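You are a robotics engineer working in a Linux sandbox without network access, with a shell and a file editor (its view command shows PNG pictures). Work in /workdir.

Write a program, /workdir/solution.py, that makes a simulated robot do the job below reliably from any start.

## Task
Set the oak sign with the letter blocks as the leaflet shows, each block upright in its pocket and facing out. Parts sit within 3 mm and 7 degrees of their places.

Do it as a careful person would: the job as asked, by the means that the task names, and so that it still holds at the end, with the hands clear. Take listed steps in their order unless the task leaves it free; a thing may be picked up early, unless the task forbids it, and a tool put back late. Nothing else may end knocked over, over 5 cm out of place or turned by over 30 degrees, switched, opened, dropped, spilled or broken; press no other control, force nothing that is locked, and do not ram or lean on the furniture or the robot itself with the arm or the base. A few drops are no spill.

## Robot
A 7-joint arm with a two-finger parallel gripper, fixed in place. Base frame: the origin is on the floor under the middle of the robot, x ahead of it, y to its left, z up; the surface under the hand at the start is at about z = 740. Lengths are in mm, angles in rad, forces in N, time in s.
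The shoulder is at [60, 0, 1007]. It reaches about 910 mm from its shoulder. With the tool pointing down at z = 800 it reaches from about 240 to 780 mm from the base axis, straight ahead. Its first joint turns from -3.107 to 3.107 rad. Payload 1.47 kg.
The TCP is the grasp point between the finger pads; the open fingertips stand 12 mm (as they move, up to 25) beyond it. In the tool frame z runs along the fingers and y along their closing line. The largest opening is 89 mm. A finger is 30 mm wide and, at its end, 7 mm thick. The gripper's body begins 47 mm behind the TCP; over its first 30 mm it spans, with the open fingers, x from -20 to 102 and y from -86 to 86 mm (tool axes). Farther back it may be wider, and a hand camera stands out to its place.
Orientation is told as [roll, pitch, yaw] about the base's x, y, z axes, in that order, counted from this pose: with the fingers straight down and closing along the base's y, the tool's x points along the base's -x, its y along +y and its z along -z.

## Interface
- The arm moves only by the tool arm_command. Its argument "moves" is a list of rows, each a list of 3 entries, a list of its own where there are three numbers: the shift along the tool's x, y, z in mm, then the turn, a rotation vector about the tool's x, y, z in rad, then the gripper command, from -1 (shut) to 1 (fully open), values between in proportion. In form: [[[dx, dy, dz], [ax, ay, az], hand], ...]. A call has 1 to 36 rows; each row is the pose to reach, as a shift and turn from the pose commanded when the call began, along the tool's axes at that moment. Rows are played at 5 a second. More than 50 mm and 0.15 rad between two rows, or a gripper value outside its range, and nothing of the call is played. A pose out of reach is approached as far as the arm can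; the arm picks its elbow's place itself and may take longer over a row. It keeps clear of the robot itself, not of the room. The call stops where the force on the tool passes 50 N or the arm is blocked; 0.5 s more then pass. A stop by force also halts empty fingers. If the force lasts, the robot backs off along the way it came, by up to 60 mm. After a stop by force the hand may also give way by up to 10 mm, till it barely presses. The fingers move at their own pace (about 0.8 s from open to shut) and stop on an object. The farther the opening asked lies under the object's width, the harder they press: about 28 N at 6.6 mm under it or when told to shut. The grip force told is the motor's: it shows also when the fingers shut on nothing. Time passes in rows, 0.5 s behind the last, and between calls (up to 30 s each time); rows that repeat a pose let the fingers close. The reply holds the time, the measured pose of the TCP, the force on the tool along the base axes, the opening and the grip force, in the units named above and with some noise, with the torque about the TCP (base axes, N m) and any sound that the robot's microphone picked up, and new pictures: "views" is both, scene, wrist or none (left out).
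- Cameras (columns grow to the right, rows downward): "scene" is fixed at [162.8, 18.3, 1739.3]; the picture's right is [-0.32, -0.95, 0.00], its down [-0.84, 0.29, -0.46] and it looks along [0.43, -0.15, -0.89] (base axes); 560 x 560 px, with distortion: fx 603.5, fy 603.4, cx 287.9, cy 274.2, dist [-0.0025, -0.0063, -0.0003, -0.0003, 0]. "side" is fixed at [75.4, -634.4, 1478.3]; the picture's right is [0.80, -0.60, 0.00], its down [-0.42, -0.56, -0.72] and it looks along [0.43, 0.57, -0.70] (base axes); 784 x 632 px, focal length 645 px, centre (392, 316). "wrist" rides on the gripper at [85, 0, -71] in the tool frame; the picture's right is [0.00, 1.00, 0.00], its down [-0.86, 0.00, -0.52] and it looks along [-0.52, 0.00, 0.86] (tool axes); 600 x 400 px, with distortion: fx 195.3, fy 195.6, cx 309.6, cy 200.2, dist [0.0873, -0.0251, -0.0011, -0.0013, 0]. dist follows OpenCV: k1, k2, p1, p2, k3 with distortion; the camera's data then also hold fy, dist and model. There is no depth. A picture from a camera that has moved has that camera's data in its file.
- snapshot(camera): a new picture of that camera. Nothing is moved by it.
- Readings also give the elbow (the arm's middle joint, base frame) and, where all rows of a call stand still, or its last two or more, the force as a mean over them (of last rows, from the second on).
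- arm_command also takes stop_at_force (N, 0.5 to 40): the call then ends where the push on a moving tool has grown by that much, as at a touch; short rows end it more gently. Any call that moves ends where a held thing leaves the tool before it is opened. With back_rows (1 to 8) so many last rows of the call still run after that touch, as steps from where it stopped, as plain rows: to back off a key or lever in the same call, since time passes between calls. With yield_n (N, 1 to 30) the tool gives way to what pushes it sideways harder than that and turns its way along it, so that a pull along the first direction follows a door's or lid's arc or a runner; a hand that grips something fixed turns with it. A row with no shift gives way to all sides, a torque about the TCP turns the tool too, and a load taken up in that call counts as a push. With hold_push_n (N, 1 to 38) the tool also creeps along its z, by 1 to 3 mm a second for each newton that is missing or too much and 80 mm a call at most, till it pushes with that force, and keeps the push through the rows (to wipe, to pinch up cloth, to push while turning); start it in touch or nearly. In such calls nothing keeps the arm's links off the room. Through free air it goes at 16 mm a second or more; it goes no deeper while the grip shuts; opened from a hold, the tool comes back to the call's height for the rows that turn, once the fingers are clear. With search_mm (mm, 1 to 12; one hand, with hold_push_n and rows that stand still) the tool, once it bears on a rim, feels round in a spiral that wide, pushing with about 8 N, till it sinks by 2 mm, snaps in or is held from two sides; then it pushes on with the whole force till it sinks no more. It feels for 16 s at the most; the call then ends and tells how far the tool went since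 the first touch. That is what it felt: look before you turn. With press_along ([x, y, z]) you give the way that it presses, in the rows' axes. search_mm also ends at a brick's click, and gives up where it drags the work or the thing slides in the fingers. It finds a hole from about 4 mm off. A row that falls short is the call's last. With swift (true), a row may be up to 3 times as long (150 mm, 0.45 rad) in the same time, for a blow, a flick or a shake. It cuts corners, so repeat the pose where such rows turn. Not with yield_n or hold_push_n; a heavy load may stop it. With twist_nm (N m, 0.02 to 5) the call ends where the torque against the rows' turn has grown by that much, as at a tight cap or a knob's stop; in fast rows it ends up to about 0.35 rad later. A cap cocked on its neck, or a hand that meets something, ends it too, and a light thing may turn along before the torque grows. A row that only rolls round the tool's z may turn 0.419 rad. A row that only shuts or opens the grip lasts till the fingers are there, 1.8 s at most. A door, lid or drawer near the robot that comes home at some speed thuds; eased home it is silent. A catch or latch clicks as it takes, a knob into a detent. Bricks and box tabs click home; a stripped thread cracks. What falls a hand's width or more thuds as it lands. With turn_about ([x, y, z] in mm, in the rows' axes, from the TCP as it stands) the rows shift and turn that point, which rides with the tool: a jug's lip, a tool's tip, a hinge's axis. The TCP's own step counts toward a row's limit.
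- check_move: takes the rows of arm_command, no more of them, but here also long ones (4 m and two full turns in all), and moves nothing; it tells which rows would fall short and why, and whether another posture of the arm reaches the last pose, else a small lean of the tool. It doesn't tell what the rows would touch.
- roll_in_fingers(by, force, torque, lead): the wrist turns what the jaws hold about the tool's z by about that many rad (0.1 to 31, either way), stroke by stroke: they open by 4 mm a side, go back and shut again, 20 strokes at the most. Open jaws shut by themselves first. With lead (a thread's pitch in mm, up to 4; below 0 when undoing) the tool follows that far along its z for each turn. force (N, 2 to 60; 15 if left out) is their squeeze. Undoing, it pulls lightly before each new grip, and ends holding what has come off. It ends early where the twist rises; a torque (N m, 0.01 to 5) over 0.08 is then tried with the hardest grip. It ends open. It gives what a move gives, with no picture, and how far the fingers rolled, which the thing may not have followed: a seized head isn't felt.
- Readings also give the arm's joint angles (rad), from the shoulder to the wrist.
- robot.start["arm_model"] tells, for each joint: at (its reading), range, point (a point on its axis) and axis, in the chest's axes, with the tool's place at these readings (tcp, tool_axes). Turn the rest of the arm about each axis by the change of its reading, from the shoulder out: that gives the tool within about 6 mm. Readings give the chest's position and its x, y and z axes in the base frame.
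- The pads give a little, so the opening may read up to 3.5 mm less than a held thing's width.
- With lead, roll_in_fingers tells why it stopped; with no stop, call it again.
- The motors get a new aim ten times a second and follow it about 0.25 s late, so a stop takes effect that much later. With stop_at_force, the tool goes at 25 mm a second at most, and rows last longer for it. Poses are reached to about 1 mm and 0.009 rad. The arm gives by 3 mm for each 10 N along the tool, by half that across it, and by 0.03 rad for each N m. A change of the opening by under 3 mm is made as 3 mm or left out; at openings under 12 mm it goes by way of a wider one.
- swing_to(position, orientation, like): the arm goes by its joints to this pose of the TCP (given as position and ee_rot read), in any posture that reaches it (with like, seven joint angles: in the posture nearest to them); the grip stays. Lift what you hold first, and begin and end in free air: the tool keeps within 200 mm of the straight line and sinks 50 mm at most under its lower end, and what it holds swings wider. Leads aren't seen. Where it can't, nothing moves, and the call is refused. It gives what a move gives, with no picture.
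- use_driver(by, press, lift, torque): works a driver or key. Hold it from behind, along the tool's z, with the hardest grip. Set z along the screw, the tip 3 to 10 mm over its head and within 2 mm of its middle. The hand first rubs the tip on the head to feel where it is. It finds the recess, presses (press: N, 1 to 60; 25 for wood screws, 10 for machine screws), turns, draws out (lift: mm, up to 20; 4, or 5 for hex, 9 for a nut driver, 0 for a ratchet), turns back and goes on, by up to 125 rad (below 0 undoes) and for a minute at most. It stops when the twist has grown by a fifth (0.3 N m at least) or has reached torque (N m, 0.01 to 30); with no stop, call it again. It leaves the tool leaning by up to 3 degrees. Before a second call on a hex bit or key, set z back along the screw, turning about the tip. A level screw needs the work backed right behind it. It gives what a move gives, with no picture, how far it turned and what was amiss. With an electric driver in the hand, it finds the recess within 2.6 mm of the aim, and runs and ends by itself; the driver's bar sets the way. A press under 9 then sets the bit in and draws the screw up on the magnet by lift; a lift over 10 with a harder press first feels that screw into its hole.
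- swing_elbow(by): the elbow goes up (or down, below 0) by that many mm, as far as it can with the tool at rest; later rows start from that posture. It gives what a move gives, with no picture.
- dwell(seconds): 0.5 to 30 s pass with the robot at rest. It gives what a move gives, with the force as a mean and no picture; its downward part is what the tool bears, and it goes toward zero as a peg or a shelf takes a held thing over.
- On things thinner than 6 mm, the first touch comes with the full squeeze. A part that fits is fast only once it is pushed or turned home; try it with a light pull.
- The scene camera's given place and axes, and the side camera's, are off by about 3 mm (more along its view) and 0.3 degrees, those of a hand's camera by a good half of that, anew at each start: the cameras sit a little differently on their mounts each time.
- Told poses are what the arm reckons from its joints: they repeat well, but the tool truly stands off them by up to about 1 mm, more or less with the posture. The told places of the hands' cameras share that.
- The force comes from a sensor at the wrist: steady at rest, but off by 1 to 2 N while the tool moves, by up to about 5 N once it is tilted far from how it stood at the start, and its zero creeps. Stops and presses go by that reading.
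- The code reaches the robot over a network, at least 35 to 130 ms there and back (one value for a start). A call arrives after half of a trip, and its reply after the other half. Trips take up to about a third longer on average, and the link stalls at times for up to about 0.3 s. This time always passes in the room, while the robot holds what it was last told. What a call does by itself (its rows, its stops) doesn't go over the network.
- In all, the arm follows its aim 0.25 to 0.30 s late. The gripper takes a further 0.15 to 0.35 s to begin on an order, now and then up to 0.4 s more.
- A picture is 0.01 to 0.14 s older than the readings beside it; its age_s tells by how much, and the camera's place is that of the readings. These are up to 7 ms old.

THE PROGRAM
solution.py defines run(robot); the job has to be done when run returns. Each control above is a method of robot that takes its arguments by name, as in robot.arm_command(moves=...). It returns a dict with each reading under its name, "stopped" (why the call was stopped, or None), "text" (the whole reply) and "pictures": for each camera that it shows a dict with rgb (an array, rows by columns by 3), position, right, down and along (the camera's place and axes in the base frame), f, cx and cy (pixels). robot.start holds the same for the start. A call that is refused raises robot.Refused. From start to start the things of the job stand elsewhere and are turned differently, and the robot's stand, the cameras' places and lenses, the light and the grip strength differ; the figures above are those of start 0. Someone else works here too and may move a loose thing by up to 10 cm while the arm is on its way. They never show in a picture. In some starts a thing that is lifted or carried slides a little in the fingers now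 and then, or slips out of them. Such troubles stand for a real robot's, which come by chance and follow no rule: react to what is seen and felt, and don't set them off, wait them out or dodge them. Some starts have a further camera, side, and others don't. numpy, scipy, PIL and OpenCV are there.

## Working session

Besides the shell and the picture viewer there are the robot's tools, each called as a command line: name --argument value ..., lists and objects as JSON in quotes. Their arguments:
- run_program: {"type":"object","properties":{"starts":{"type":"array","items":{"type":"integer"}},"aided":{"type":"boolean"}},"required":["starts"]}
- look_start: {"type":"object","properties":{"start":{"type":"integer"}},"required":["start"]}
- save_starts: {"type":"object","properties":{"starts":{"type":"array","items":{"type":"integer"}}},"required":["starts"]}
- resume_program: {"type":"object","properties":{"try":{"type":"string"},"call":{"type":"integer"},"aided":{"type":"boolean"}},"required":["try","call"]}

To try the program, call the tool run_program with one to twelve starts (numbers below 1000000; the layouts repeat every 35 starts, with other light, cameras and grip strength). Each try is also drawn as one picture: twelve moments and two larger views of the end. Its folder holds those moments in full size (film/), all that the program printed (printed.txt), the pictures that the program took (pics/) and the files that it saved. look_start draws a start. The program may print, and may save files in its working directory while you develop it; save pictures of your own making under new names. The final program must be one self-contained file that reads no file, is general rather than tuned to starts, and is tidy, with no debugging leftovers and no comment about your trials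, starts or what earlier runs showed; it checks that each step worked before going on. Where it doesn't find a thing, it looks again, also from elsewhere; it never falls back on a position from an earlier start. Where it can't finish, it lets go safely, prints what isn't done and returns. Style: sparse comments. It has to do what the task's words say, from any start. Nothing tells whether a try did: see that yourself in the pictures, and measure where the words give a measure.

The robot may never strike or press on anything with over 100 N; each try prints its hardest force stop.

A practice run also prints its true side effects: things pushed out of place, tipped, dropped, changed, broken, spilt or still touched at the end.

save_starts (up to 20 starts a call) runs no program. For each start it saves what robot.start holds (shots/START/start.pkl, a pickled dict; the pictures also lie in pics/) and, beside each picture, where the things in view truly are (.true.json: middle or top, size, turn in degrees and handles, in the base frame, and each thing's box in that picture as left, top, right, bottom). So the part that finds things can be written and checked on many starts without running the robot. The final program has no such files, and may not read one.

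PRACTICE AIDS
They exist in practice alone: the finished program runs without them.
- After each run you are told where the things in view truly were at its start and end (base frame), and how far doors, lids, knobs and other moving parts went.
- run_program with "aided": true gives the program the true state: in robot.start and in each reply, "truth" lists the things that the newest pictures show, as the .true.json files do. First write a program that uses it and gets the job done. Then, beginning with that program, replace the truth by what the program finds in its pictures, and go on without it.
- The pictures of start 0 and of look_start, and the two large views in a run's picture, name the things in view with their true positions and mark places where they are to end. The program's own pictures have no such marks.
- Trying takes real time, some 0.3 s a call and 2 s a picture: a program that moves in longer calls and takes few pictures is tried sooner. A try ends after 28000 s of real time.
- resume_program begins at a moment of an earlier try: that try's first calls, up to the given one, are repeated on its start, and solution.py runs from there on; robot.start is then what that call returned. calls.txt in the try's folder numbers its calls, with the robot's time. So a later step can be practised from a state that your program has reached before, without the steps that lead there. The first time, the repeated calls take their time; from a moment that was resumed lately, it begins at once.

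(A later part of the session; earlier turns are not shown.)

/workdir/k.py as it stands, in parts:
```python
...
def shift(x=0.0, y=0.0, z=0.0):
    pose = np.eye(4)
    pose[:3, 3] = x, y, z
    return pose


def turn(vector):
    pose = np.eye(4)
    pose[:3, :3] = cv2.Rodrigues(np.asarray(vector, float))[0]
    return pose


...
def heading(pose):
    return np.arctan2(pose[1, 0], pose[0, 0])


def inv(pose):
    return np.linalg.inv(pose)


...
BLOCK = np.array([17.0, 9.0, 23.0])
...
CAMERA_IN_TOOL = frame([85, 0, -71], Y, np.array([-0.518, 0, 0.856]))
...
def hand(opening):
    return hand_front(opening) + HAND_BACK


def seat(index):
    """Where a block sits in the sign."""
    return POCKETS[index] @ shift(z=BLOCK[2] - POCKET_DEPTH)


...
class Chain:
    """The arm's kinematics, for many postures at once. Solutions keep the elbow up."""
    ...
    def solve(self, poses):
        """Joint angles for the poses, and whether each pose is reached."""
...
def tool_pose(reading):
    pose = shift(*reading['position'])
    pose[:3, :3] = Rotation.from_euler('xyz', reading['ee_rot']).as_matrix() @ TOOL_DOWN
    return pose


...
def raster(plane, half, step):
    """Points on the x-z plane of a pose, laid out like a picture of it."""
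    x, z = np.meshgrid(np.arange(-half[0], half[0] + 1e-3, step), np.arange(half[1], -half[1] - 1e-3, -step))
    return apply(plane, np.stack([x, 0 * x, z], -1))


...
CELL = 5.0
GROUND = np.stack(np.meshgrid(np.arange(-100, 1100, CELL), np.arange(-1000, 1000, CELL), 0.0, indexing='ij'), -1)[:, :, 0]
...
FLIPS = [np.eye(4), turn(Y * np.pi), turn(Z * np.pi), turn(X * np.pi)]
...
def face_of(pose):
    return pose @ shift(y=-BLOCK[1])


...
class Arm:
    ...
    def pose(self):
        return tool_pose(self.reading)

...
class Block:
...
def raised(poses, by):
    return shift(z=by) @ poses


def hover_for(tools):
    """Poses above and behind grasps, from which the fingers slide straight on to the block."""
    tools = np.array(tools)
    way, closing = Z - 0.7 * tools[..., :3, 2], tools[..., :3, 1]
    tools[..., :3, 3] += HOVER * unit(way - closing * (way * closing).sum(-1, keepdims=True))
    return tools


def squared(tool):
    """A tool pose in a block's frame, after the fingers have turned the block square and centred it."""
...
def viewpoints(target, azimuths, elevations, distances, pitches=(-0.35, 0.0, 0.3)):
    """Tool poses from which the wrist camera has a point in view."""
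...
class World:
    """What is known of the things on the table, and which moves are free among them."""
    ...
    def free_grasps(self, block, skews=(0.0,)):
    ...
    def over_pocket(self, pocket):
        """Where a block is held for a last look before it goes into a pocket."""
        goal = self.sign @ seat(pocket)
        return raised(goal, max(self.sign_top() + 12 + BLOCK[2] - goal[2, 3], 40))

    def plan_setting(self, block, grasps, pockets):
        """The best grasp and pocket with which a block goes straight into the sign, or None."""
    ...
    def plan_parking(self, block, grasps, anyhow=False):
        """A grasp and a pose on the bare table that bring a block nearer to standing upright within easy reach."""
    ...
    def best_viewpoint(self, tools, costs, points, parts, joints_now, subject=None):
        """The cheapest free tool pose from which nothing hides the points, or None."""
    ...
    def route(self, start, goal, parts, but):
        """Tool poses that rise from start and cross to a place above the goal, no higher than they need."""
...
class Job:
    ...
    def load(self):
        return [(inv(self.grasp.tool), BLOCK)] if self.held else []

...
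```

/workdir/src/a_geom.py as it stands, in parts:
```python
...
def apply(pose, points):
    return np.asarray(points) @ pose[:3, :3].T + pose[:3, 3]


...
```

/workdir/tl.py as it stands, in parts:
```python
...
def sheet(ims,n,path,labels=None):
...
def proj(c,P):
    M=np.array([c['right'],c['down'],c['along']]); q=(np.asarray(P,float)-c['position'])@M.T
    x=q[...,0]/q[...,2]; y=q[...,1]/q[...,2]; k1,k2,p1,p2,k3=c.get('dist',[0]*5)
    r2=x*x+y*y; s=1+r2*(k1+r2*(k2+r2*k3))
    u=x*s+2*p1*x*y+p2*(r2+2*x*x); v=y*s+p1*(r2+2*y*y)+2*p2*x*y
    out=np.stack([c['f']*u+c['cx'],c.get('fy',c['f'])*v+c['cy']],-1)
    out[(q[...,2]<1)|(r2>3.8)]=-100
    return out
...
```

```bash
cd /workdir && cat src/h_job.py; cat tl.py ed.py t2.py
```

```text
# ---------------------------------------------------------------- the job

# Survey poses: azimuth from the middle of the work, distance from the shoulder, height and outward tilt.
SURVEY = [(-0.65, 420, 340, 0.6), (-0.5, 600, 340, 0.3), (-0.2, 340, 340, 0.3), (0.0, 480, 340, 0.85),
          (0.2, 340, 340, 0.3), (0.5, 600, 340, 0.3), (0.65, 420, 340, 0.6)]
WIDER_SURVEY = [(1.2, 500, 340, 0.5), (0.9, 620, 340, 0.7), (0.35, 560, 360, 0.9), (0.0, 600, 340, 0.3),
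                (-0.35, 560, 360, 0.9), (-0.9, 620, 340, 0.7), (-1.2, 500, 340, 0.5)]
SURVEY_OPENING = 15.0
GOOD_MATCH = 0.75


class Job:
    def __init__(self, robot):
        self.robot = robot
        self.arm = Arm(robot)
        self.world = World(self.arm.chain)
        self.mount = np.eye(4)
        self.glyphs = None
        self.held = self.grasp = None
        scene = robot.start['pictures']['scene']
        eye, along = np.array(scene['position']), np.array(scene['along'])
        middle = eye + along * (TABLE_Z - eye[2]) / along[2] - self.arm.chain.shoulder
        self.azimuth = np.arctan2(middle[1], middle[0])

    # -- moving and looking

    def load(self):
        return [(inv(self.grasp.tool), BLOCK)] if self.held else []

    def check(self, stopped):
        if self.held and self.arm.opening < self.grasp.width - 6:
            self.world.blocks.remove(self.held)
            self.held = None
            raise Surprise('a block slipped out of the fingers')
        if stopped:
            raise Surprise(stopped)

    def travel(self, goal, opening=None):
        arm = self.arm
        opening = arm.opening if self.held or opening is None else opening
        across = self.world.route(arm.aim, goal, self.load() + hand_front(arm.opening) + hand(opening), self.held)
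        if across is None:
            raise Surprise('no free way')
        self.check(arm.follow(across[:1], 25))
        if not self.held:
            arm.asked_opening = opening
        stopped = arm.follow(across[1:])
        self.check('force' in (stopped or '') and stopped)
        self.check(not arm.swing(across[-1]) and stopped)
        self.check(arm.follow([goal, goal], 25))

    def look(self):
        picture = self.robot.snapshot(camera='wrist')['pictures']['wrist']
        return View(picture, placed(self.arm.pose, hand_front(self.arm.opening) + self.load()), self.mount)

    def look_from(self, tools, costs, points, subject=None):
        """A view of the points from the best of some tool poses; None if none is free."""
        opening = self.arm.opening if self.held else FULL_OPENING
        tool = self.world.best_viewpoint(tools, costs, points, self.load() + hand(opening), self.arm.joints, subject)
        if tool is None:
            return None
        self.travel(tool, opening)
        return self.look()

    def look_around(self, target, azimuths, distance):
        views = []
        for azimuth in azimuths:
            tools = viewpoints(target, azimuth + np.array([0, -0.4, 0.4]), (0.95, 1.15, 1.35), (distance, 1.3 * distance))
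            wanted = target + distance * (turn(Z * azimuth) @ turn(-Y * 0.95))[:3, 0]
            costs = np.linalg.norm((tools @ CAMERA_IN_TOOL)[:, :3, 3] - wanted, axis=1) / 200
            views.append(self.look_from(tools, costs, np.zeros((0, 3))))
        return [view for view in views if view]

    def rise(self):
        """Lifts the hand clear of everything on the table."""
        arm, height = self.arm, self.world.table + 300
        if arm.aim[2, 3] < height - 200:
            self.check(arm.follow([hover_for(arm.aim)], 15) and None)
        out = (arm.aim[:3, 3] - arm.chain.shoulder) * [1, 1, 0]
        rise = max(height - arm.aim[2, 3], 0)
        self.check(arm.follow([shift(*rise * (Z - 0.4 * unit(out) * (np.linalg.norm(out) > 550))) @ arm.aim]) and None)

    def sweep(self, stations):
        poses = [shift(*self.arm.chain.shoulder[:2]) @ turn(Z * (self.azimuth + azimuth))
                 @ shift(out, 0, self.world.table + height) @ turn(-Y * tilt) @ turn(X * np.pi)
                 for azimuth, out, height, tilt in stations]
        self.rise()
        if not self.held:
            self.arm.set_opening(SURVEY_OPENING)
        if apart(self.arm.aim, poses[-1])[0] < apart(self.arm.aim, poses[0])[0]:
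            poses.reverse()
        views = []
        for pose in poses:
            if self.world.leaflet is not None:
                self.travel(pose)
            elif not self.arm.swing(pose):
                continue
            views.append(self.look())
        return views

    # -- finding out where things are

    def survey(self):
        world, views = self.world, []
        for stations in (SURVEY, WIDER_SURVEY):
            views += self.sweep(stations)
            if not self.locate_furniture(views):
                continue
            if self.glyphs is None:
                self.calibrate(views)
                self.read_leaflet()
                world.bare = find_bare_table(views, world.sign)
            self.locate_blocks(views)
            if len(world.blocks) < len(POCKETS):
                views += self.look_around(apply(world.sign, 40 * Z), heading(world.sign) + np.arange(4) * np.pi / 2, 220)
                self.locate_blocks(views)
            if len(world.blocks) >= len(POCKETS):
                return
        if self.glyphs is None:
            raise Surprise('the sign or the leaflet was not found')

    def locate_furniture(self, views):
        world = self.world
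        seated = [block for block in world.blocks if block.pocket is not None]
        sign = find_sign(views, world.table, [(seat(block.pocket), BLOCK) for block in seated])
        leaflet = None if sign is None else find_leaflet(views, sign)
        if sign is None or (leaflet is None and world.leaflet is None):
            return False
        world.sign, world.leaflet = sign, world.leaflet if leaflet is None else leaflet
        for block in seated:
            block.pose = sign @ seat(block.pocket)
        return True

    def calibrate(self, views):
        """Finds how the wrist camera sits on its mount, from close views round the sign."""
        world = self.world
        close = self.look_around(apply(world.sign, 50 * Z), self.azimuth + np.radians([140, 60, -60, -140]), 150)
        fit = Fit(views + close, world.sign, sign_edges([], []), (15, 15, 1.5, 0, 0, 0.2), (8, 5, 3, 2, 2), mount=self.mount)
        if fit.support < 0.6:
            raise Surprise('the views of the sign disagree')
        self.mount, world.sign, world.table = fit.mount, fit.pose, fit.pose[2, 3]

    def read_leaflet(self):
        world = self.world
        sheet = world.leaflet @ SHEET
        middle = apply(sheet, 145 * Z)
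        corners = apply(sheet, [[x, -15, z] for x in (-180, -90, 0, 90, 180) for z in (55, 240)])
        tools = viewpoints(middle, heading(sheet) - np.pi / 2 + np.array([0, -0.3, 0.3]), (0.5, 0.7, 0.9), (250, 300, 360), (-0.35, -0.2))
        sight = middle - (tools @ CAMERA_IN_TOOL)[:, :3, 3]
        view = self.look_from(tools, np.linalg.norm(sight, axis=1) / 200 - 2 * unit(sight) @ sheet[:3, 1]
                              + np.abs(tools[:, 2, 1]), corners)
        fit = view and Fit([view], world.leaflet, leaflet_edges, (8, 8, 5, 0.02, 0.02, 0.1), (5, 3, 2), tolerance=1.5)
        if not view or fit.support < 0.6:
            raise Surprise('the leaflet could not be read')
        self.glyphs = read_tiles(view, fit.pose)

    def locate_blocks(self, views):
        """Keeps the known blocks that are still in their places, and adds any others."""
        world = self.world
        if self.held:
            self.held.pose = raised(self.arm.pose @ inv(self.grasp.tool), 0)
        kept = []
        for block in world.blocks:
            if block is not self.held:
                solid = world.solid(block)
                fit = Fit(views, block.pose, block_edges(solid, world.dark(block)), (2, 2, 1, 0, 0, 0.05), (3, 2))
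                if darkness(views, block.pose, solid)[0] < 0.85 or (fit.samples > 20 and fit.support < 0.6):
                    continue
            kept.append(block)
        world.blocks = kept
        found = find_blocks(views, world.table, world.solid(self.held), world.dark(self.held))
        world.blocks += [Block(pose) for pose in found]

    def refine(self, block, view):
        world = self.world
        play = ON_TABLE if world.on_table(block.pose) else (2, 2, 2, 0.08, 0.08, 0.08)
        fit = Fit([view], block.pose, block_edges(world.solid(block), world.dark(block)), play, (9, 6, 4, 3, 3), tolerance=1.5)
        if fit.samples < 12 and darkness([view], block.pose, world.solid(block))[0] > 0.6:
            return
        if fit.support < 0.55:
            raise Surprise('a block is not where it was')
        block.pose = fit.pose

    def read(self, block):
        """Looks at a block's faces until its glyph is read. False if no view of it is to be had."""
        for _ in range(3):
            view = None
            sides = [block.pose] if block.back_seen else [block.pose, block.pose @ FLIPS[2]]
            for side in sorted(sides, key=lambda pose: pose[:3, 1] @ (self.arm.aim[:3, 3] - pose[:3, 3])):
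                view = view or self.look_at_face(block, side)
                if view:
                    break
            if not view:
                return False
            block.pose = side
            self.refine(block, view)
            matches = read_face(view, block.pose, self.glyphs)
            if matches is None:
                block.pose, block.back_seen = block.pose @ FLIPS[2], True
            elif matches.max() > GOOD_MATCH:
                way_up = matches.max(1).argmax()
                block.pose, block.matches = block.pose @ FLIPS[way_up], matches[way_up]
                return True
            else:
                return False
        return False

    def look_at_face(self, block, side):
        face = face_of(side)
        tools = viewpoints(face[:3, 3], heading(side) + np.arange(12) * np.pi / 6, (0.6, 0.85, 1.1), (135, 170, 220))
        sight = face[:3, 3] - (tools @ CAMERA_IN_TOOL)[:, :3, 3]
        sharpness = 195 * (sight @ face[:3, 1]) / (sight ** 2).sum(1)
        good = sharpness > 0.6
        return self.look_from(tools[good], -sharpness[good], raster(face, (15, 20), 10).reshape(-1, 3), block)

    # -- handling blocks

    def pick(self, block, grasp):
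        arm = self.arm
        self.travel(hover_for(block.pose @ grasp.tool), grasp.opening)
        self.refine(block, self.look())
        tool = block.pose @ grasp.tool
        self.check(arm.follow([hover_for(tool), tool], 10, stop_at_force=5))
        self.refine(block, self.look())
        arm.set_opening(0)
        if abs(arm.opening - grasp.width) > 4:
            arm.set_opening(grasp.opening)
            raise Surprise('the fingers missed a block')
        self.held, self.grasp = block, grasp._replace(tool=squared(inv(block.pose) @ arm.pose))
        self.look()
        self.check(arm.follow([raised(arm.aim, 6), hover_for(arm.aim)], 15))

    def release(self, opening):
        block, arm = self.held, self.arm
        block.pose, self.held = arm.pose @ inv(self.grasp.tool), None
        arm.set_opening(opening)
        self.check(arm.follow([hover_for(arm.aim)], 12))

    def park(self, goal):
        block, arm = self.held, self.arm
        tool = goal @ self.grasp.tool
        self.travel(raised(tool, 62))
        view = self.look()
        touched = arm.follow([raised(tool, -12)], 5, stop_at_force=4)
        self.check(None)
        self.release(self.grasp.width + 14)
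        block.pose = shift(*(block.pose - goal)[:2, 3]) @ goal
        self.refine(block, self.look())

    def set_in(self, pocket):
        block, arm, world = self.held, self.arm, self.world
        self.travel(world.over_pocket(pocket) @ self.grasp.tool)
        view = self.look()
        fit = Fit([view], world.sign, sign_edges(world.block_boxes(block), []), (3, 3, 0.7, 0, 0, 0.02), (5, 3, 2, 2))
        if fit.support < 0.5:
            raise Surprise('the sign is not where it was')
        tool = fit.pose @ seat(pocket) @ self.grasp.tool
        self.check(arm.follow([raised(tool, arm.aim[2, 3] - tool[2, 3]), raised(tool, POCKET_DEPTH + 3)], 10, stop_at_force=4))
        self.look()
        arm.follow([raised(tool, -3)], 2, stop_at_force=4)
        self.check(None)
        if arm.pose[2, 3] - tool[2, 3] > 3:
            arm.play([arm.aim] * 3, hold_push_n=9, search_mm=3, press_along=(-arm.aim[2, :3]).tolist())
            self.check(None)
        if arm.pose[2, 3] - tool[2, 3] > 3:
            self.check(arm.follow([raised(arm.aim, 50)], 10))
            return
        self.release(self.grasp.width + RELEASE_GAP)
        block.pose, block.pocket = world.sign @ seat(pocket), pocket
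        self.look()

    # -- deciding

    def pockets_for(self, block):
        taken = {other.pocket for other in self.world.blocks}
        if block.matches is None:
            return []
        return [i for i, match in enumerate(block.matches) if match > block.matches.max() - 0.03 and i not in taken]

    def move_on(self, block):
        """Takes a block into the sign, or else to a better place. False if there is no way to now."""
        world = self.world
        grasps = world.free_grasps(block)
        plan = world.plan_setting(block, grasps, self.pockets_for(block))
        if plan:
            self.pick(block, plan[0])
            self.set_in(plan[1])
            return True
        plan = world.plan_parking(block, grasps) or world.plan_parking(block, world.free_grasps(block, (-0.45, -0.25, 0.25, 0.45)))
        if plan:
            self.pick(block, plan[0])
            self.park(plan[1])
        return bool(plan)

    def put_down(self):
        self.held.pose = self.arm.pose @ inv(self.grasp.tool)
        plan = self.world.plan_parking(self.held, [self.grasp], anyhow=True)
        if not plan:
            raise Surprise('no room to put a block down')
        self.park(plan[1])

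    def advance(self):
        """Does the next step. False if none is left that can be done."""
        if self.held:
            self.put_down()
            return True
        loose = sorted((b for b in self.world.blocks if b.pocket is None),
                       key=lambda b: np.linalg.norm(b.pose[:3, 3] - self.arm.aim[:3, 3]))
        unread = [block for block in loose if block.matches is None]
        wanted = sorted((b for b in loose if self.pockets_for(b)), key=lambda b: self.pockets_for(b)[0])
        front = [block for block in wanted if self.pockets_for(block)[0] < ROWS[0]]
        return (any(self.read(block) for block in unread)
                or any(self.move_on(block) for block in front + unread + wanted[len(front):]))

    def empty_pockets(self):
        return sorted(set(range(len(POCKETS))) - {block.pocket for block in self.world.blocks})

    def work(self):
        for _ in range(4):
            try:
                self.survey()
                if not self.empty_pockets():
                    return
                for _ in range(50):
                    if not self.advance():
                        break
            except Surprise as surprise:
                print('Looking again:', surprise)


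def run(robot):
    job = Job(robot)
    job.work()
    print('Empty:', job.empty_pockets())
import pickle,json,numpy as np
def load(s):
    d=pickle.load(open(f'/workdir/shots/{s}/start.pkl','rb'))
    th={}
    for c in d['pictures']:
        for t in json.load(open(f'/workdir/shots/{s}/pics/000_{c}.true.json'))['things']:
            th[(t['name'],tuple(t['centre']))]=t
    return d,list(th.values())
import cv2
def sheet(ims,n,path,labels=None):
    ims=[np.ascontiguousarray(i if i.ndim==3 else np.dstack([i]*3)).astype(np.uint8) for i in ims]
    h=max(i.shape[0] for i in ims); w=max(i.shape[1] for i in ims)
    out=np.zeros((h*((len(ims)+n-1)//n),w*n,3),np.uint8)
    for k,i in enumerate(ims):
        i=i[:,:,::-1].copy()
        if labels is not False: cv2.putText(i,str(k if labels is None else labels[k]),(2,13),0,.45,(0,255,255),1)
        out[k//n*h:k//n*h+i.shape[0],k%n*w:k%n*w+i.shape[1]]=i
    cv2.imwrite(path,out)
def proj(c,P):
    M=np.array([c['right'],c['down'],c['along']]); q=(np.asarray(P,float)-c['position'])@M.T
    x=q[...,0]/q[...,2]; y=q[...,1]/q[...,2]; k1,k2,p1,p2,k3=c.get('dist',[0]*5)
    r2=x*x+y*y; s=1+r2*(k1+r2*(k2+r2*k3))
    u=x*s+2*p1*x*y+p2*(r2+2*x*x); v=y*s+p1*(r2+2*y*y)+2*p2*x*y
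    out=np.stack([c['f']*u+c['cx'],c.get('fy',c['f'])*v+c['cy']],-1)
    out[(q[...,2]<1)|(r2>3.8)]=-100
    return out
def Rz(a): return np.array([[np.cos(a),-np.sin(a),0],[np.sin(a),np.cos(a),0],[0,0,1]])
def rect(c,o,ex,ey,xs,ys):
    X,Y=np.meshgrid(xs,ys); P=o+X[...,None]*ex+Y[...,None]*ey
    u=proj(c,P).astype(np.float32)
    return cv2.remap(c['rgb'],u[...,0],u[...,1],cv2.INTER_CUBIC)
def grid(im,xs,ys,st=10):
    im=im.copy()
    for x in range(int(np.ceil(min(xs)/st))*st,int(max(xs)),st):
        i=int(np.argmin(abs(xs-x))); im[::6,i]=(0,255,0)
        if x%(2*st)==0: cv2.putText(im,str(x),(i,im.shape[0]-3),0,.35,(255,255,0))
    for y in range(int(np.ceil(min(ys)/st))*st,int(max(ys)),st):
        i=int(np.argmin(abs(ys-y))); im[i,::6]=(0,255,0); cv2.putText(im,str(y),(15,i),0,.35,(255,255,0))
    return im
def sub(f,a,b,n=1):
    p='/workdir/src/'+[x for x in __import__('os').listdir('/workdir/src') if x.startswith(f+'_')][0]
    s=open(p).read(); assert s.count(a)>=1,('missing',a); assert n==0 or s.count(a)==n,('many',a); open(p,'w').write(s.replace(a,b))
def between(f,a,z,b):
    p='/workdir/src/'+[x for x in __import__('os').listdir('/workdir/src') if x.startswith(f+'_')][0]
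    s=open(p).read(); i=s.index(a); j=s.index(z,i+1) if z else len(s); open(p,'w').write(s[:i]+b+s[j:])
from k import *
from tl import load,pickle,sheet
import time,sys
import k
fb=k.fit_block
def fb2(v,c,*a):
    r=fb(v,c,*a); print(c.round(),round(r[0],2),end=" ");return r
k.fit_block=fb2
ims=[]
for s in (43,81,133,169):
    K=pickle.load(open(f'runs/006_start{s}/log.pkl','rb'))
    d,th=load(s%35)
    t=time.time()
    V=[View(l[2],placed(tool_pose(l[3]),hand_front(l[3]['grip_width'])),np.eye(4)) for l in K]
    S=find_sign(V,740,[]); t1=time.time()
    Lf=find_leaflet(V,S); t2=time.time()
    T=lambda t:shift(*t['centre'])@turn(Z*np.radians(t['yaw']))
    f=Fit(V,S,sign_edges([]),(15,15,1,0,0,.5),(3,2,2),mount=np.eye(4)); S=f.pose
    print(s,step_between(T(th[0]),S).round(2),f.support,step_between(np.eye(4),f.mount).round(3),Lf[:3,3].round(),np.degrees(np.arctan2(Lf[1,0],Lf[0,0])))
    solid=placed(S,OAK)+placed(Lf,LEAFLET+BEHIND_LEAFLET); dark=placed(S,PLATE)+placed(Lf,LEAFLET)
    B=find_blocks(V,S[2,3],solid,dark); t3=time.time()
    bare=find_bare_table(V,S)
    print(len(B),t1-t,t2-t1,t3-t2,time.time()-t3)
    for b in B:
        t=min(th,key=lambda t:np.linalg.norm(t['centre']-b[:3,3]))
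        print((b[:3,3]-t['centre']).round(1),round((np.degrees(np.arctan2(b[1,0],b[0,0]))-t['yaw']+90)%180-90,1),round(b[2,2],2),end=';')
    print()
    for i in (1,2):
        im=K[i][2]['rgb'].copy(); v=V[i]
        for m,c in ((v.dark>0,(0,255,0)),(v.oak,(255,0,0)),(v.covered(v.hand),(0,0,255))):
            im[m^ndimage.binary_erosion(m)]=c
        ims.append(im)
    im=np.dstack([bare*255,oak_map(V,758)*127+127,0*bare]).astype(np.uint8)
    P=dark_space(V,740,solid,dark); ij=((P[:,:2]-GROUND[0,0,:2])/CELL).round().astype(int); im[ij[:,0],ij[:,1]]=255
    ims.append(cv2.resize(im[::-1,::-1],None,fx=1.5,fy=1.5))
sheet(ims[:9],3,'v/a.png')
```

```bash
cd /workdir && cat src/[a-h]_*.py > k.py && python -c "
import pickle
from tl import *
L=pickle.load(open('leaf.pkl','rb')); print(type(L), L[0])
d,th=load(0)
for t in th: print(t)
print(d.keys())
"; sed -i 's/sign_edges(\[\])/sign_edges([],[])/' t2.py; time python t2.py
```

```text
<class 'dict'> [[ 6.67562210e-02  9.97769316e-01  0.00000000e+00  8.33846562e+02]
 [-9.97769316e-01  6.67562210e-02  0.00000000e+00 -1.22750905e+02]
 [ 0.00000000e+00  0.00000000e+00  1.00000000e+00  7.43588741e+02]
 [ 0.00000000e+00  0.00000000e+00  0.00000000e+00  1.00000000e+00]]
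{'name': 'oak sign base', 'centre': [593.0, -76.0, 777.0], 'size': [270.0, 115.0, 75.0], 'yaw': -89.0, 'tilt': 0, 'foot_top_z': [740.0, 815.0], 'box': [364, 231, 528, 382]}
{'name': 'letter block', 'centre': [390.0, -445.0, 763.0], 'size': [34.0, 18.0, 46.0], 'yaw': -59.0, 'tilt': 0, 'foot_top_z': [740.0, 786.0], 'box': [495, 534, 532, 576]}
{'name': 'letter block', 'centre': [578.0, 237.0, 763.0], 'size': [34.0, 18.0, 46.0], 'yaw': 130.0, 'tilt': 0, 'foot_top_z': [740.0, 786.0], 'box': [319, 206, 340, 233]}
{'name': 'letter block', 'centre': [446.0, 20.0, 763.0], 'size': [34.0, 18.0, 46.0], 'yaw': 116.0, 'tilt': 0, 'foot_top_z': [740.0, 786.0], 'box': [321, 295, 346, 328]}
{'name': 'letter block', 'centre': [578.0, -313.0, 763.0], 'size': [34.0, 18.0, 46.0], 'yaw': 131.0, 'tilt': 0, 'foot_top_z': [740.0, 786.0], 'box': [528, 388, 558, 421]}
{'name': 'letter block', 'centre': [644.0, 235.0, 763.0], 'size': [34.0, 18.0, 46.0], 'yaw': -131.0, 'tilt': 0, 'foot_top_z': [740.0, 786.0], 'box': [352, 193, 364, 223]}
{'name': 'letter block', 'centre': [691.0, -154.0, 763.0], 'size': [34.0, 18.0, 46.0], 'yaw': 3.0, 'tilt': 0, 'foot_top_z': [740.0, 786.0], 'box': [510, 291, 532, 318]}
{'name': 'letter block', 'centre': [608.0, 108.0, 763.0], 'size': [34.0, 18.0, 46.0], 'yaw': -16.0, 'tilt': 0, 'foot_top_z': [740.0, 786.0], 'box': [371, 232, 393, 262]}
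{'name': 'letter block', 'centre': [543.0, -252.0, 763.0], 'size': [34.0, 18.0, 46.0], 'yaw': 28.0, 'tilt': 0, 'foot_top_z': [740.0, 786.0], 'box': [483, 369, 506, 409]}
{'name': 'letter block', 'centre': [473.0, -55.0, 763.0], 'size': [34.0, 18.0, 46.0], 'yaw': 100.0, 'tilt': 0, 'foot_top_z': [740.0, 786.0], 'box': [362, 313, 385, 349]}
{'name': 'letter block', 'centre': [492.0, -332.0, 763.0], 'size': [34.0, 18.0, 46.0], 'yaw': 108.0, 'tilt': 0, 'foot_top_z': [740.0, 786.0], 'box': [492, 424, 525, 465]}
{'name': 'letter block', 'centre': [617.0, -259.0, 763.0], 'size': [34.0, 18.0, 46.0], 'yaw': -48.0, 'tilt': 0, 'foot_top_z': [740.0, 786.0], 'box': [521, 353, 549, 385]}
dict_keys(['stopped', 'text', 't', 'position', 'ee_rot', 'ft_force', 'moment', 'grip_width', 'gripper_force', 'joint angles', 'elbow', 'chest position', 'chest axes', 'pictures', 'arm_model'])
43 [  0.3    1.44 -35.99   0.     0.    -0.  ] 0.9980119284294234 [ 3.510e-01 -2.527e+00  2.024e+00 -3.000e-03 -1.000e-03 -1.000e-03] [ 858. -106.  744.] -89.18490117527335
[ 645. -373.  764.] 0.96 [ 525. -464.  767.] 0.99 [ 781. -418.  766.] 0.9 [ 789. -369.  767.] 0.9 [ 566. -182.  767.] 0.93 [694.  75. 767.] 0.89 [618.  58. 767.] 0.98 [723. 308. 767.] 0.94 [618. 339. 768.] 0.92 [887. 185. 862.] 0.0 [910. 213. 831.] 0.0 [941. 234. 792.] 0.02 [440. 278. 766.] 0.97 [ 757. -332.  822.] 0.1 [880. 222. 864.] 0.0 [874. 156. 875.] 0.0 [912. 245. 823.] 0.0 10 2.7957048416137695 0.47686100006103516 9.967268943786621 0.3638904094696045
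[ 0.1 -1.7  0.6] -3.8 1.0;[ 0.2 -1.7  0.4] -1.9 1.0;[ 0.9 -2.1  0.4] 0.0 1.0;[ 0.7 -1.4  0.3] 4.2 1.0;[ 0.4 -0.6  0.8] 1.0 1.0;[ 0.4 -0.7  0.8] 0.4 1.0;[-0.1 -1.   0.9] 2.2 1.0;[ 0.9 -1.4  0.7] -1.1 1.0;[ 0.3 -0.7  0.6] -1.7 1.0;[ 0.3 -0.5  0.8] -2.5 1.0;
81 [ -1.55   2.09 -34.91   0.     0.    -0.  ] 0.9882121807465619 [ 6.640e-01 -2.551e+00  5.370e-01 -2.000e-03 -2.000e-03  2.000e-03] [786. 154. 744.] -103.81203556716372
[686. 441. 768.] 0.86 [591. -54. 768.] 0.8 [581. 362. 768.] 0.85 [527. 578. 768.] 0.85 [ 672. -160.  768.] 0.75 [604. -95. 768.] 0.81 [534. -30. 767.] 0.91 [543. 461. 768.] 0.88 [ 807. -120.  769.] 0.91 [ 458. -224.  769.] 0.84 [665. 728. 820.] 0.01 10 2.467816114425659 0.4412517547607422 6.234818458557129 0.3581223487854004
[ 3.3 -1.   1.8] -1.2 1.0;[ 2.5 -1.9  1.8] -0.1 1.0;[ 2.5 -1.4  2. ] 0.4 1.0;[4.1 0.5 1.9] 2.7 1.0;[ 1.3 -2.8  1.4] -1.6 1.0;[ 0.9 -1.5  1.5] 0.5 1.0;[ 2.2 -1.   1.5] -3.4 1.0;[ 3.3 -0.3  2. ] -1.6 1.0;[ 3.  -3.2  2. ] 0.6 1.0;[ 1.4 -3.2  1.5] 2.4 1.0;
133 [  0.21   2.22 -38.93   0.     0.    -0.  ] 0.9919504643962849 [-1.17  -2.153 -0.171  0.003 -0.    -0.004] [929. -17. 738.] -87.2075482113414
[ 830. -398.  763.] 0.96 [ 734. -324.  764.] 0.96 [652. 225. 764.] 0.98 [731. 234. 764.] 0.96 [ 711. -172.  761.] 0.95 [ 683. -291.  763.] 0.9 [629. 330. 764.] 0.93 [ 657. -228.  765.] 0.97 [564.  77. 764.] 0.98 [536. -68. 764.] 0.98 [463. 251. 764.] 0.9 [646. 201. 787.] 0.04 11 2.7414612770080566 0.45639610290527344 7.894394397735596 0.3519458770751953
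[ 0.9 -1.4 -2.3] 4.1 1.0;[ 1.3 -1.1 -2.3] 2.1 1.0;[ 0.5 -0.  -1.7] -2.2 1.0;[ 1.  -0.2 -2.2] 2.2 1.0;[ 1.2 -0.6 -2.4] 2.4 1.0;[ 0.6 -1.  -2.5] -2.6 1.0;[ 1.   0.8 -1.9] -3.0 1.0;[ 0.6 -1.5 -2.2] -2.4 1.0;[ 1.1 -0.1 -1.8] -1.1 1.0;[ 1.1  0.1 -2.2] -2.2 1.0;[ 0.1  0.6 -1.9] -2.1 1.0;
169 [ -0.86   0.81 -36.61   0.     0.    -0.  ] 0.9531914893617022 [ 4.380e-01 -2.404e+00  1.459e+00 -4.000e-03 -0.000e+00  2.000e-03] [913.  51. 743.] -89.82649654678309
[ 830. -234.  766.] 0.95 [ 700. -336.  765.] 0.97 [734. 157. 766.] 0.98 [ 632. -185.  766.] 0.98 [ 545. -391.  766.] 0.93 [760. 232. 766.] 0.94 [474. 157. 766.] 0.98 [ 761. -152.  767.] 0.93 [562. 319. 766.] 0.97 [ 771. -102.  766.] 0.93 [635. 158. 766.] 0.95 [ 935. -220.  856.] 0.0 [ 911. -195.  873.] 0.0 [ 963. -226.  816.] 0.0 [ 631. -206.  759.] 0.02 [ 962. -173.  751.] 0.77 11 2.593597650527954 0.5720038414001465 10.811886310577393 0.3154435157775879
[ 1.6 -0.1  0. ] 3.4 1.0;[ 2.2 -0.7 -0.4] -1.2 1.0;[1.6 0.6 0.2] 2.9 1.0;[ 1.2  0.  -0.2] 1.3 1.0;[ 1.9 -1.  -0.5] 0.0 1.0;[1.7 0.6 0.5] 2.0 1.0;[ 1.6  0.6 -0.1] 2.9 1.0;[ 1.8 -0.8 -0.1] -1.7 1.0;[1.8 0.8 0.1] -3.5 1.0;[1.8 0.6 0.8] 1.1 1.0;[1.2 1.2 0.5] 2.1 1.0;
real	1m7.966s
user	1m13.157s
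sys	0m4.012s
```

View /workdir/v/a.png

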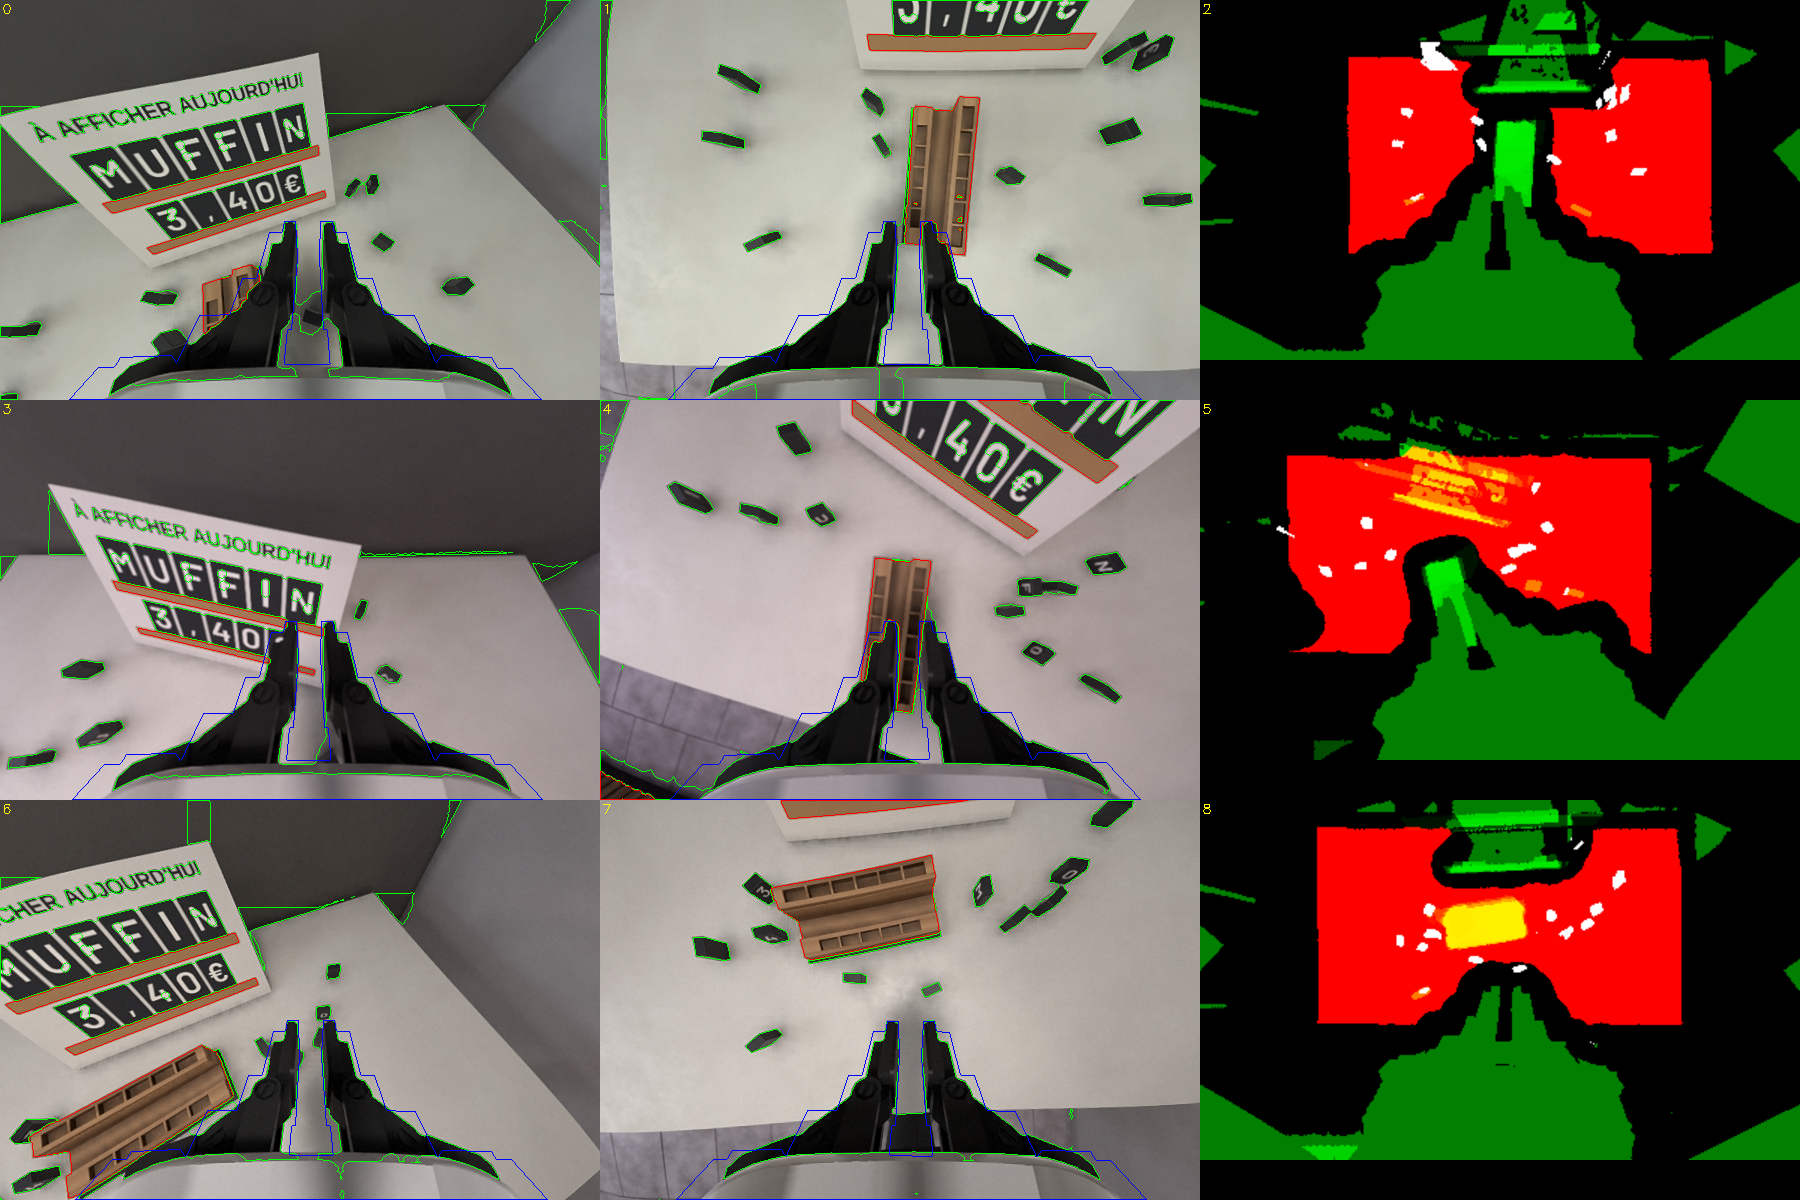

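```bash
cd /workdir && cat > t3.py <<'EOF'
from k import *
from tl import load,pickle
import time,sys
L=pickle.load(open('leaf.pkl','rb'))
def T(t): return shift(*t['centre'])@turn(Z*np.radians(t['yaw']))
def setup(s):
    d,th=load(s); ch=Chain(d); w=World(ch)
    w.sign=T([t for t in th if 'oak' in t['name']][0]); w.sign[2,3]=740
    w.leaflet=L[s].copy(); w.leaflet[2,3]=740
    w.blocks=[Block(T(t)) for t in th if 'block' in t['name']]
    P=np.array([b.pose[:2,3] for b in w.blocks]+[w.sign[:2,3]])
    m=np.zeros(GROUND.shape[:2],np.uint8)
    ij=((P-GROUND[0,0,:2])/CELL).round().astype(np.int32)
    cv2.fillConvexPoly(m,cv2.convexHull(ij[:,::-1].copy()),1)
    w.bare=ndimage.binary_dilation(m,iterations=6)
    return d,w
if __name__=='__main__':
  for s in map(int,sys.argv[1:]):
    d,w=setup(s); t0=time.time()
    rng=np.random.default_rng(s); order=rng.permutation(11)
    want={id(b):int(p) for b,p in zip(w.blocks,order)}
    at=tool_pose(d); out=[]
    def go(goal,parts,but,tag):
        global at
        r=w.route(at,goal,parts,but)
        if r is None: out.append('NOROUTE-'+tag)
        at=goal
    # viewpoints
    nv=[]
    for b in w.blocks:
        c=0
        for side in (b.pose,b.pose@FLIPS[2]):
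            face = face_of(side)
            tools = viewpoints(face[:3, 3], heading(side) + np.arange(12) * np.pi / 6, (0.6, 0.85, 1.1), (135, 170, 220))
            sight = face[:3, 3] - (tools @ CAMERA_IN_TOOL)[:, :3, 3]
            sharp = 195 * (sight @ face[:3, 1]) / (sight ** 2).sum(1); good=sharp>0.6
            v=w.best_viewpoint(tools[good],-sharp[good],raster(face, (15, 20), 10).reshape(-1, 3),hand(89),w.chain.solve(at)[0][0],b)
            if v is not None: c+=1; go(v,hand(89),None,'view')
        nv.append(c); b.matches=np.zeros(11)
    t1=time.time()
    for it in range(40):
        loose=sorted((b for b in w.blocks if b.pocket is None),key=lambda b:want[id(b)])
        done=False
        for b in loose:
            gs=w.free_grasps(b); p=w.plan_setting(b,gs,[want[id(b)]])
            if p:
                g=p[0]; tool=b.pose@g.tool
                go(hover_for(tool),hand(g.opening),None,'pick'); 
                go(w.over_pocket(p[1])@g.tool,hand(18)+[(inv(g.tool),BLOCK)],b,'set')
                b.pose=w.sign@seat(p[1]); b.pocket=p[1]; at=hover_for(b.pose@g.tool)
                out.append('%d(%d,%.1f)'%(p[1],round(np.degrees(np.arccos(-g.tool[2,2]))),g.cost)); done=True;break
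            p=w.plan_parking(b,gs); sk=''
            if not p: p=w.plan_parking(b,w.free_grasps(b,(-0.45,-0.25,0.25,0.45))); sk='S'
            if p and b.setbacks<2:
                g=p[0]; tool=b.pose@g.tool; b.setbacks+=1
                go(hover_for(tool),hand(g.opening),None,'ppick')
                go(raised(p[1]@squared(g.tool),62),hand(g.width)+[(inv(g.tool),BLOCK)],b,'park')
                b.pose=p[1]; at=hover_for(b.pose@squared(g.tool))
                out.append('P%s%d(%d,w%d)'%(sk,want[id(b)],round(np.degrees(np.arccos(-g.tool[2,2]))),g.width)); done=True;break
        if not done: break
    print(s,len(w.blocks),''.join(map(str,nv)),' '.join(out),'LEFT' if loose else '',[(b.pose[:2,3].round().tolist(),round(np.degrees(heading(b.pose)))) for b in loose] or '','%.0fs %.0fs'%(t1-t0,time.time()-t1),flush=True)
EOF
export OMP_NUM_THREADS=1 OPENBLAS_NUM_THREADS=1; (python t3.py $(seq 0 17) > /tmp/a.txt 2>&1 & python t3.py $(seq 18 34) > /tmp/b.txt 2>&1; wait); cat /tmp/a.txt /tmp/b.txt
```

```text
/workdir/t3.py:51: RuntimeWarning: invalid value encountered in arccos
  out.append('%d(%d,%.1f)'%(p[1],round(np.degrees(np.arccos(-g.tool[2,2]))),g.cost)); done=True;break
Traceback (most recent call last):
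  File "/workdir/t3.py", line 51, in <module>
    out.append('%d(%d,%.1f)'%(p[1],round(np.degrees(np.arccos(-g.tool[2,2]))),g.cost)); done=True;break
                                   ~~~~~^^^^^^^^^^^^^^^^^^^^^^^^^^^^^^^^^^^^^
ValueError: cannot convert float NaN to integer
/workdir/t3.py:51: RuntimeWarning: invalid value encountered in arccos
  out.append('%d(%d,%.1f)'%(p[1],round(np.degrees(np.arccos(-g.tool[2,2]))),g.cost)); done=True;break
Traceback (most recent call last):
  File "/workdir/t3.py", line 51, in <module>
    out.append('%d(%d,%.1f)'%(p[1],round(np.degrees(np.arccos(-g.tool[2,2]))),g.cost)); done=True;break
                                   ~~~~~^^^^^^^^^^^^^^^^^^^^^^^^^^^^^^^^^^^^^
ValueError: cannot convert float NaN to integer
```

```bash
cd /workdir && sed -i 's/np.arccos(-g.tool\[2,2\])/np.arccos(min(1,-g.tool[2,2]))/g' t3.py; export OMP_NUM_THREADS=1 OPENBLAS_NUM_THREADS=1; (python t3.py $(seq 0 17) > /tmp/a.txt 2>&1 & python t3.py $(seq 18 34) > /tmp/b.txt 2>&1; wait); cat /tmp/a.txt /tmp/b.txt | sed -E 's/ [0-9]+\((0|10),[0-9.]+\)/ ./g'
```

```text
0 11 22222222222 . . . . . . . . . . .   4s 6s
1 11 22221222222 NOROUTE-view P0(20,w34) . . . . . . . . . . .   4s 7s
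2 11 22221222222 . . . . . . . . . . .   4s 6s
3 11 22222222221 . . . . . . . . 8(20,0.5) . .   3s 6s
4 11 21222222222 NOROUTE-view 0(20,0.5) . . . . . . . . . .   4s 6s
5 11 22222222222 . . . . . . . . . . .   3s 5s
6 11 22222221222 0(20,0.5) . . . . . . . . 9(20,0.5) .   4s 6s
7 11 12222222222 NOROUTE-view . . . . P4(30,w18) . . 6(20,0.5) . . . .   4s 7s
8 11 22222211221 . . . . P4(50,w18) . . . . . . P10(60,w34) .   3s 7s
9 11 22222221222 . P1(20,w18) . . . . . . . . . .   3s 6s
10 11 21222221221 . 1(20,0.5) . . . . . . . . .   3s 6s
11 11 22222212221 P1(0,w34) . . . P4(0,w18) . P5(20,w34) . . . P8(10,w18) . . . LEFT [([810.0, -118.0], -21)] 3s 25s
12 11 21222222222 . . . . . . . . . 9(20,0.8) .   3s 6s
13 11 12212212222 0(20,1.2) . P2(10,w34) . . . . . . . . 10(20,0.5)   3s 7s
14 11 22222212222 NOROUTE-view P0(0,w18) . P1(0,w18) . . . . . . . . P9(0,w18) . .   3s 8s
15 11 22222122222 NOROUTE-view . . . . . . . . 8(20,0.8) . .   4s 6s
16 11 22222222222 . . . . P4(0,w18) . . P6(0,w18) . P7(20,w18) . . . P10(0,w18) .   3s 9s
17 11 22222221222 NOROUTE-view . . . . . . . . P8(20,w34) . . .   3s 7s
18 11 22222222222 . . . . . . . . . . .   4s 6s
19 11 22222222222 NOROUTE-view . . . . . . . 7(20,0.5) . . .   4s 6s
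20 11 21221121221 NOROUTE-view . P1(0,w18) . P2(10,w34) . . . . . . . P10(30,w18) . LEFT [([830.0, 305.0], 83)] 4s 16s
21 11 22212222222 P0(50,w18) . . . . . . . . . . .   4s 7s
22 11 22222122222 P0(30,w18) . . . . . . . . . . .   4s 7s
23 11 22222222222 . . . . . . . . . . .   4s 5s
24 11 22222222222 . . . . . . . . . 9(20,0.8) .   3s 6s
25 11 22222222222 . . . . . . P6(0,w18) . . . . .   4s 7s
26 11 22122222222 . . . . . . . . . . .   3s 6s
27 11 12212222222 . P1(0,w18) . 2(20,0.5) . . . . . . P9(30,w18) . .   4s 7s
28 11 22222212211 NOROUTE-view P0(10,w34) . . . . . . . . P8(50,w34) . . .   3s 6s
29 11 22222222212 NOROUTE-view . P1(10,w18) . . . P4(30,w34) . . . P7(10,w18) . . . P10(10,w18) .   3s 8s
30 11 22222221222 . . . . . . . . . . .   4s 6s
31 11 21222222111 . . . . P4(20,w34) . . . . P8(30,w18) . . .   3s 8s
32 11 22222222222 NOROUTE-view . . . . . . 6(20,0.8) . . . .   4s 6s
33 11 22222212212 NOROUTE-view . . P2(40,w34) . P3(20,w34) . . . . . . 9(20,0.5) .   4s 8s
34 11 22221222221 . 1(20,0.8) . P3(0,w18) . . 6(20,0.5) . . 9(20,0.5) . LEFT [([813.0, -280.0], -103)] 4s 15s
```

```bash
cd /workdir && cat > t4.py <<'EOF'
from t3 import *
from tl import sheet,proj
ims=[]
for s,p in ((11,(810,-118)),(20,(830,305)),(34,(813,-280))):
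    d,w=setup(s)
    b=min(w.blocks,key=lambda b:np.linalg.norm(b.pose[:2,3]-p))
    print(s,'in leaflet frame',apply(inv(w.leaflet),b.pose[:3,3]).round(),round(np.degrees(heading(inv(w.leaflet)@b.pose))),'in sign',apply(inv(w.sign),b.pose[:3,3]).round(),round(np.degrees(heading(inv(w.sign)@b.pose))), w.sign[:2,3],round(np.degrees(heading(w.sign))))
    for c in d['pictures']:
        if c=='wrist': continue
        pic=d['pictures'][c]; u=proj(pic,b.pose[None,:3,3])[0].astype(int)
        im=cv2.getRectSubPix(pic['rgb'],(240,240),(float(u[0]),float(u[1])))
        ims.append(cv2.resize(im,None,fx=2.2,fy=2.2,interpolation=cv2.INTER_CUBIC))
sheet(ims,3,'v/a.png')
EOF
python t4.py
```

```text
11 in leaflet frame [264.  86.  23.] 82 in sign [-310.  364.   23.] 146 [426. 167.] -167
20 in leaflet frame [-251.  -76.   23.] 173 in sign [322. 205.  23.] 65 [587.  10.] 18
34 in leaflet frame [275. -44.  23.] -13 in sign [ 315. -289.   23.] -99 [519.  30.] -4
```

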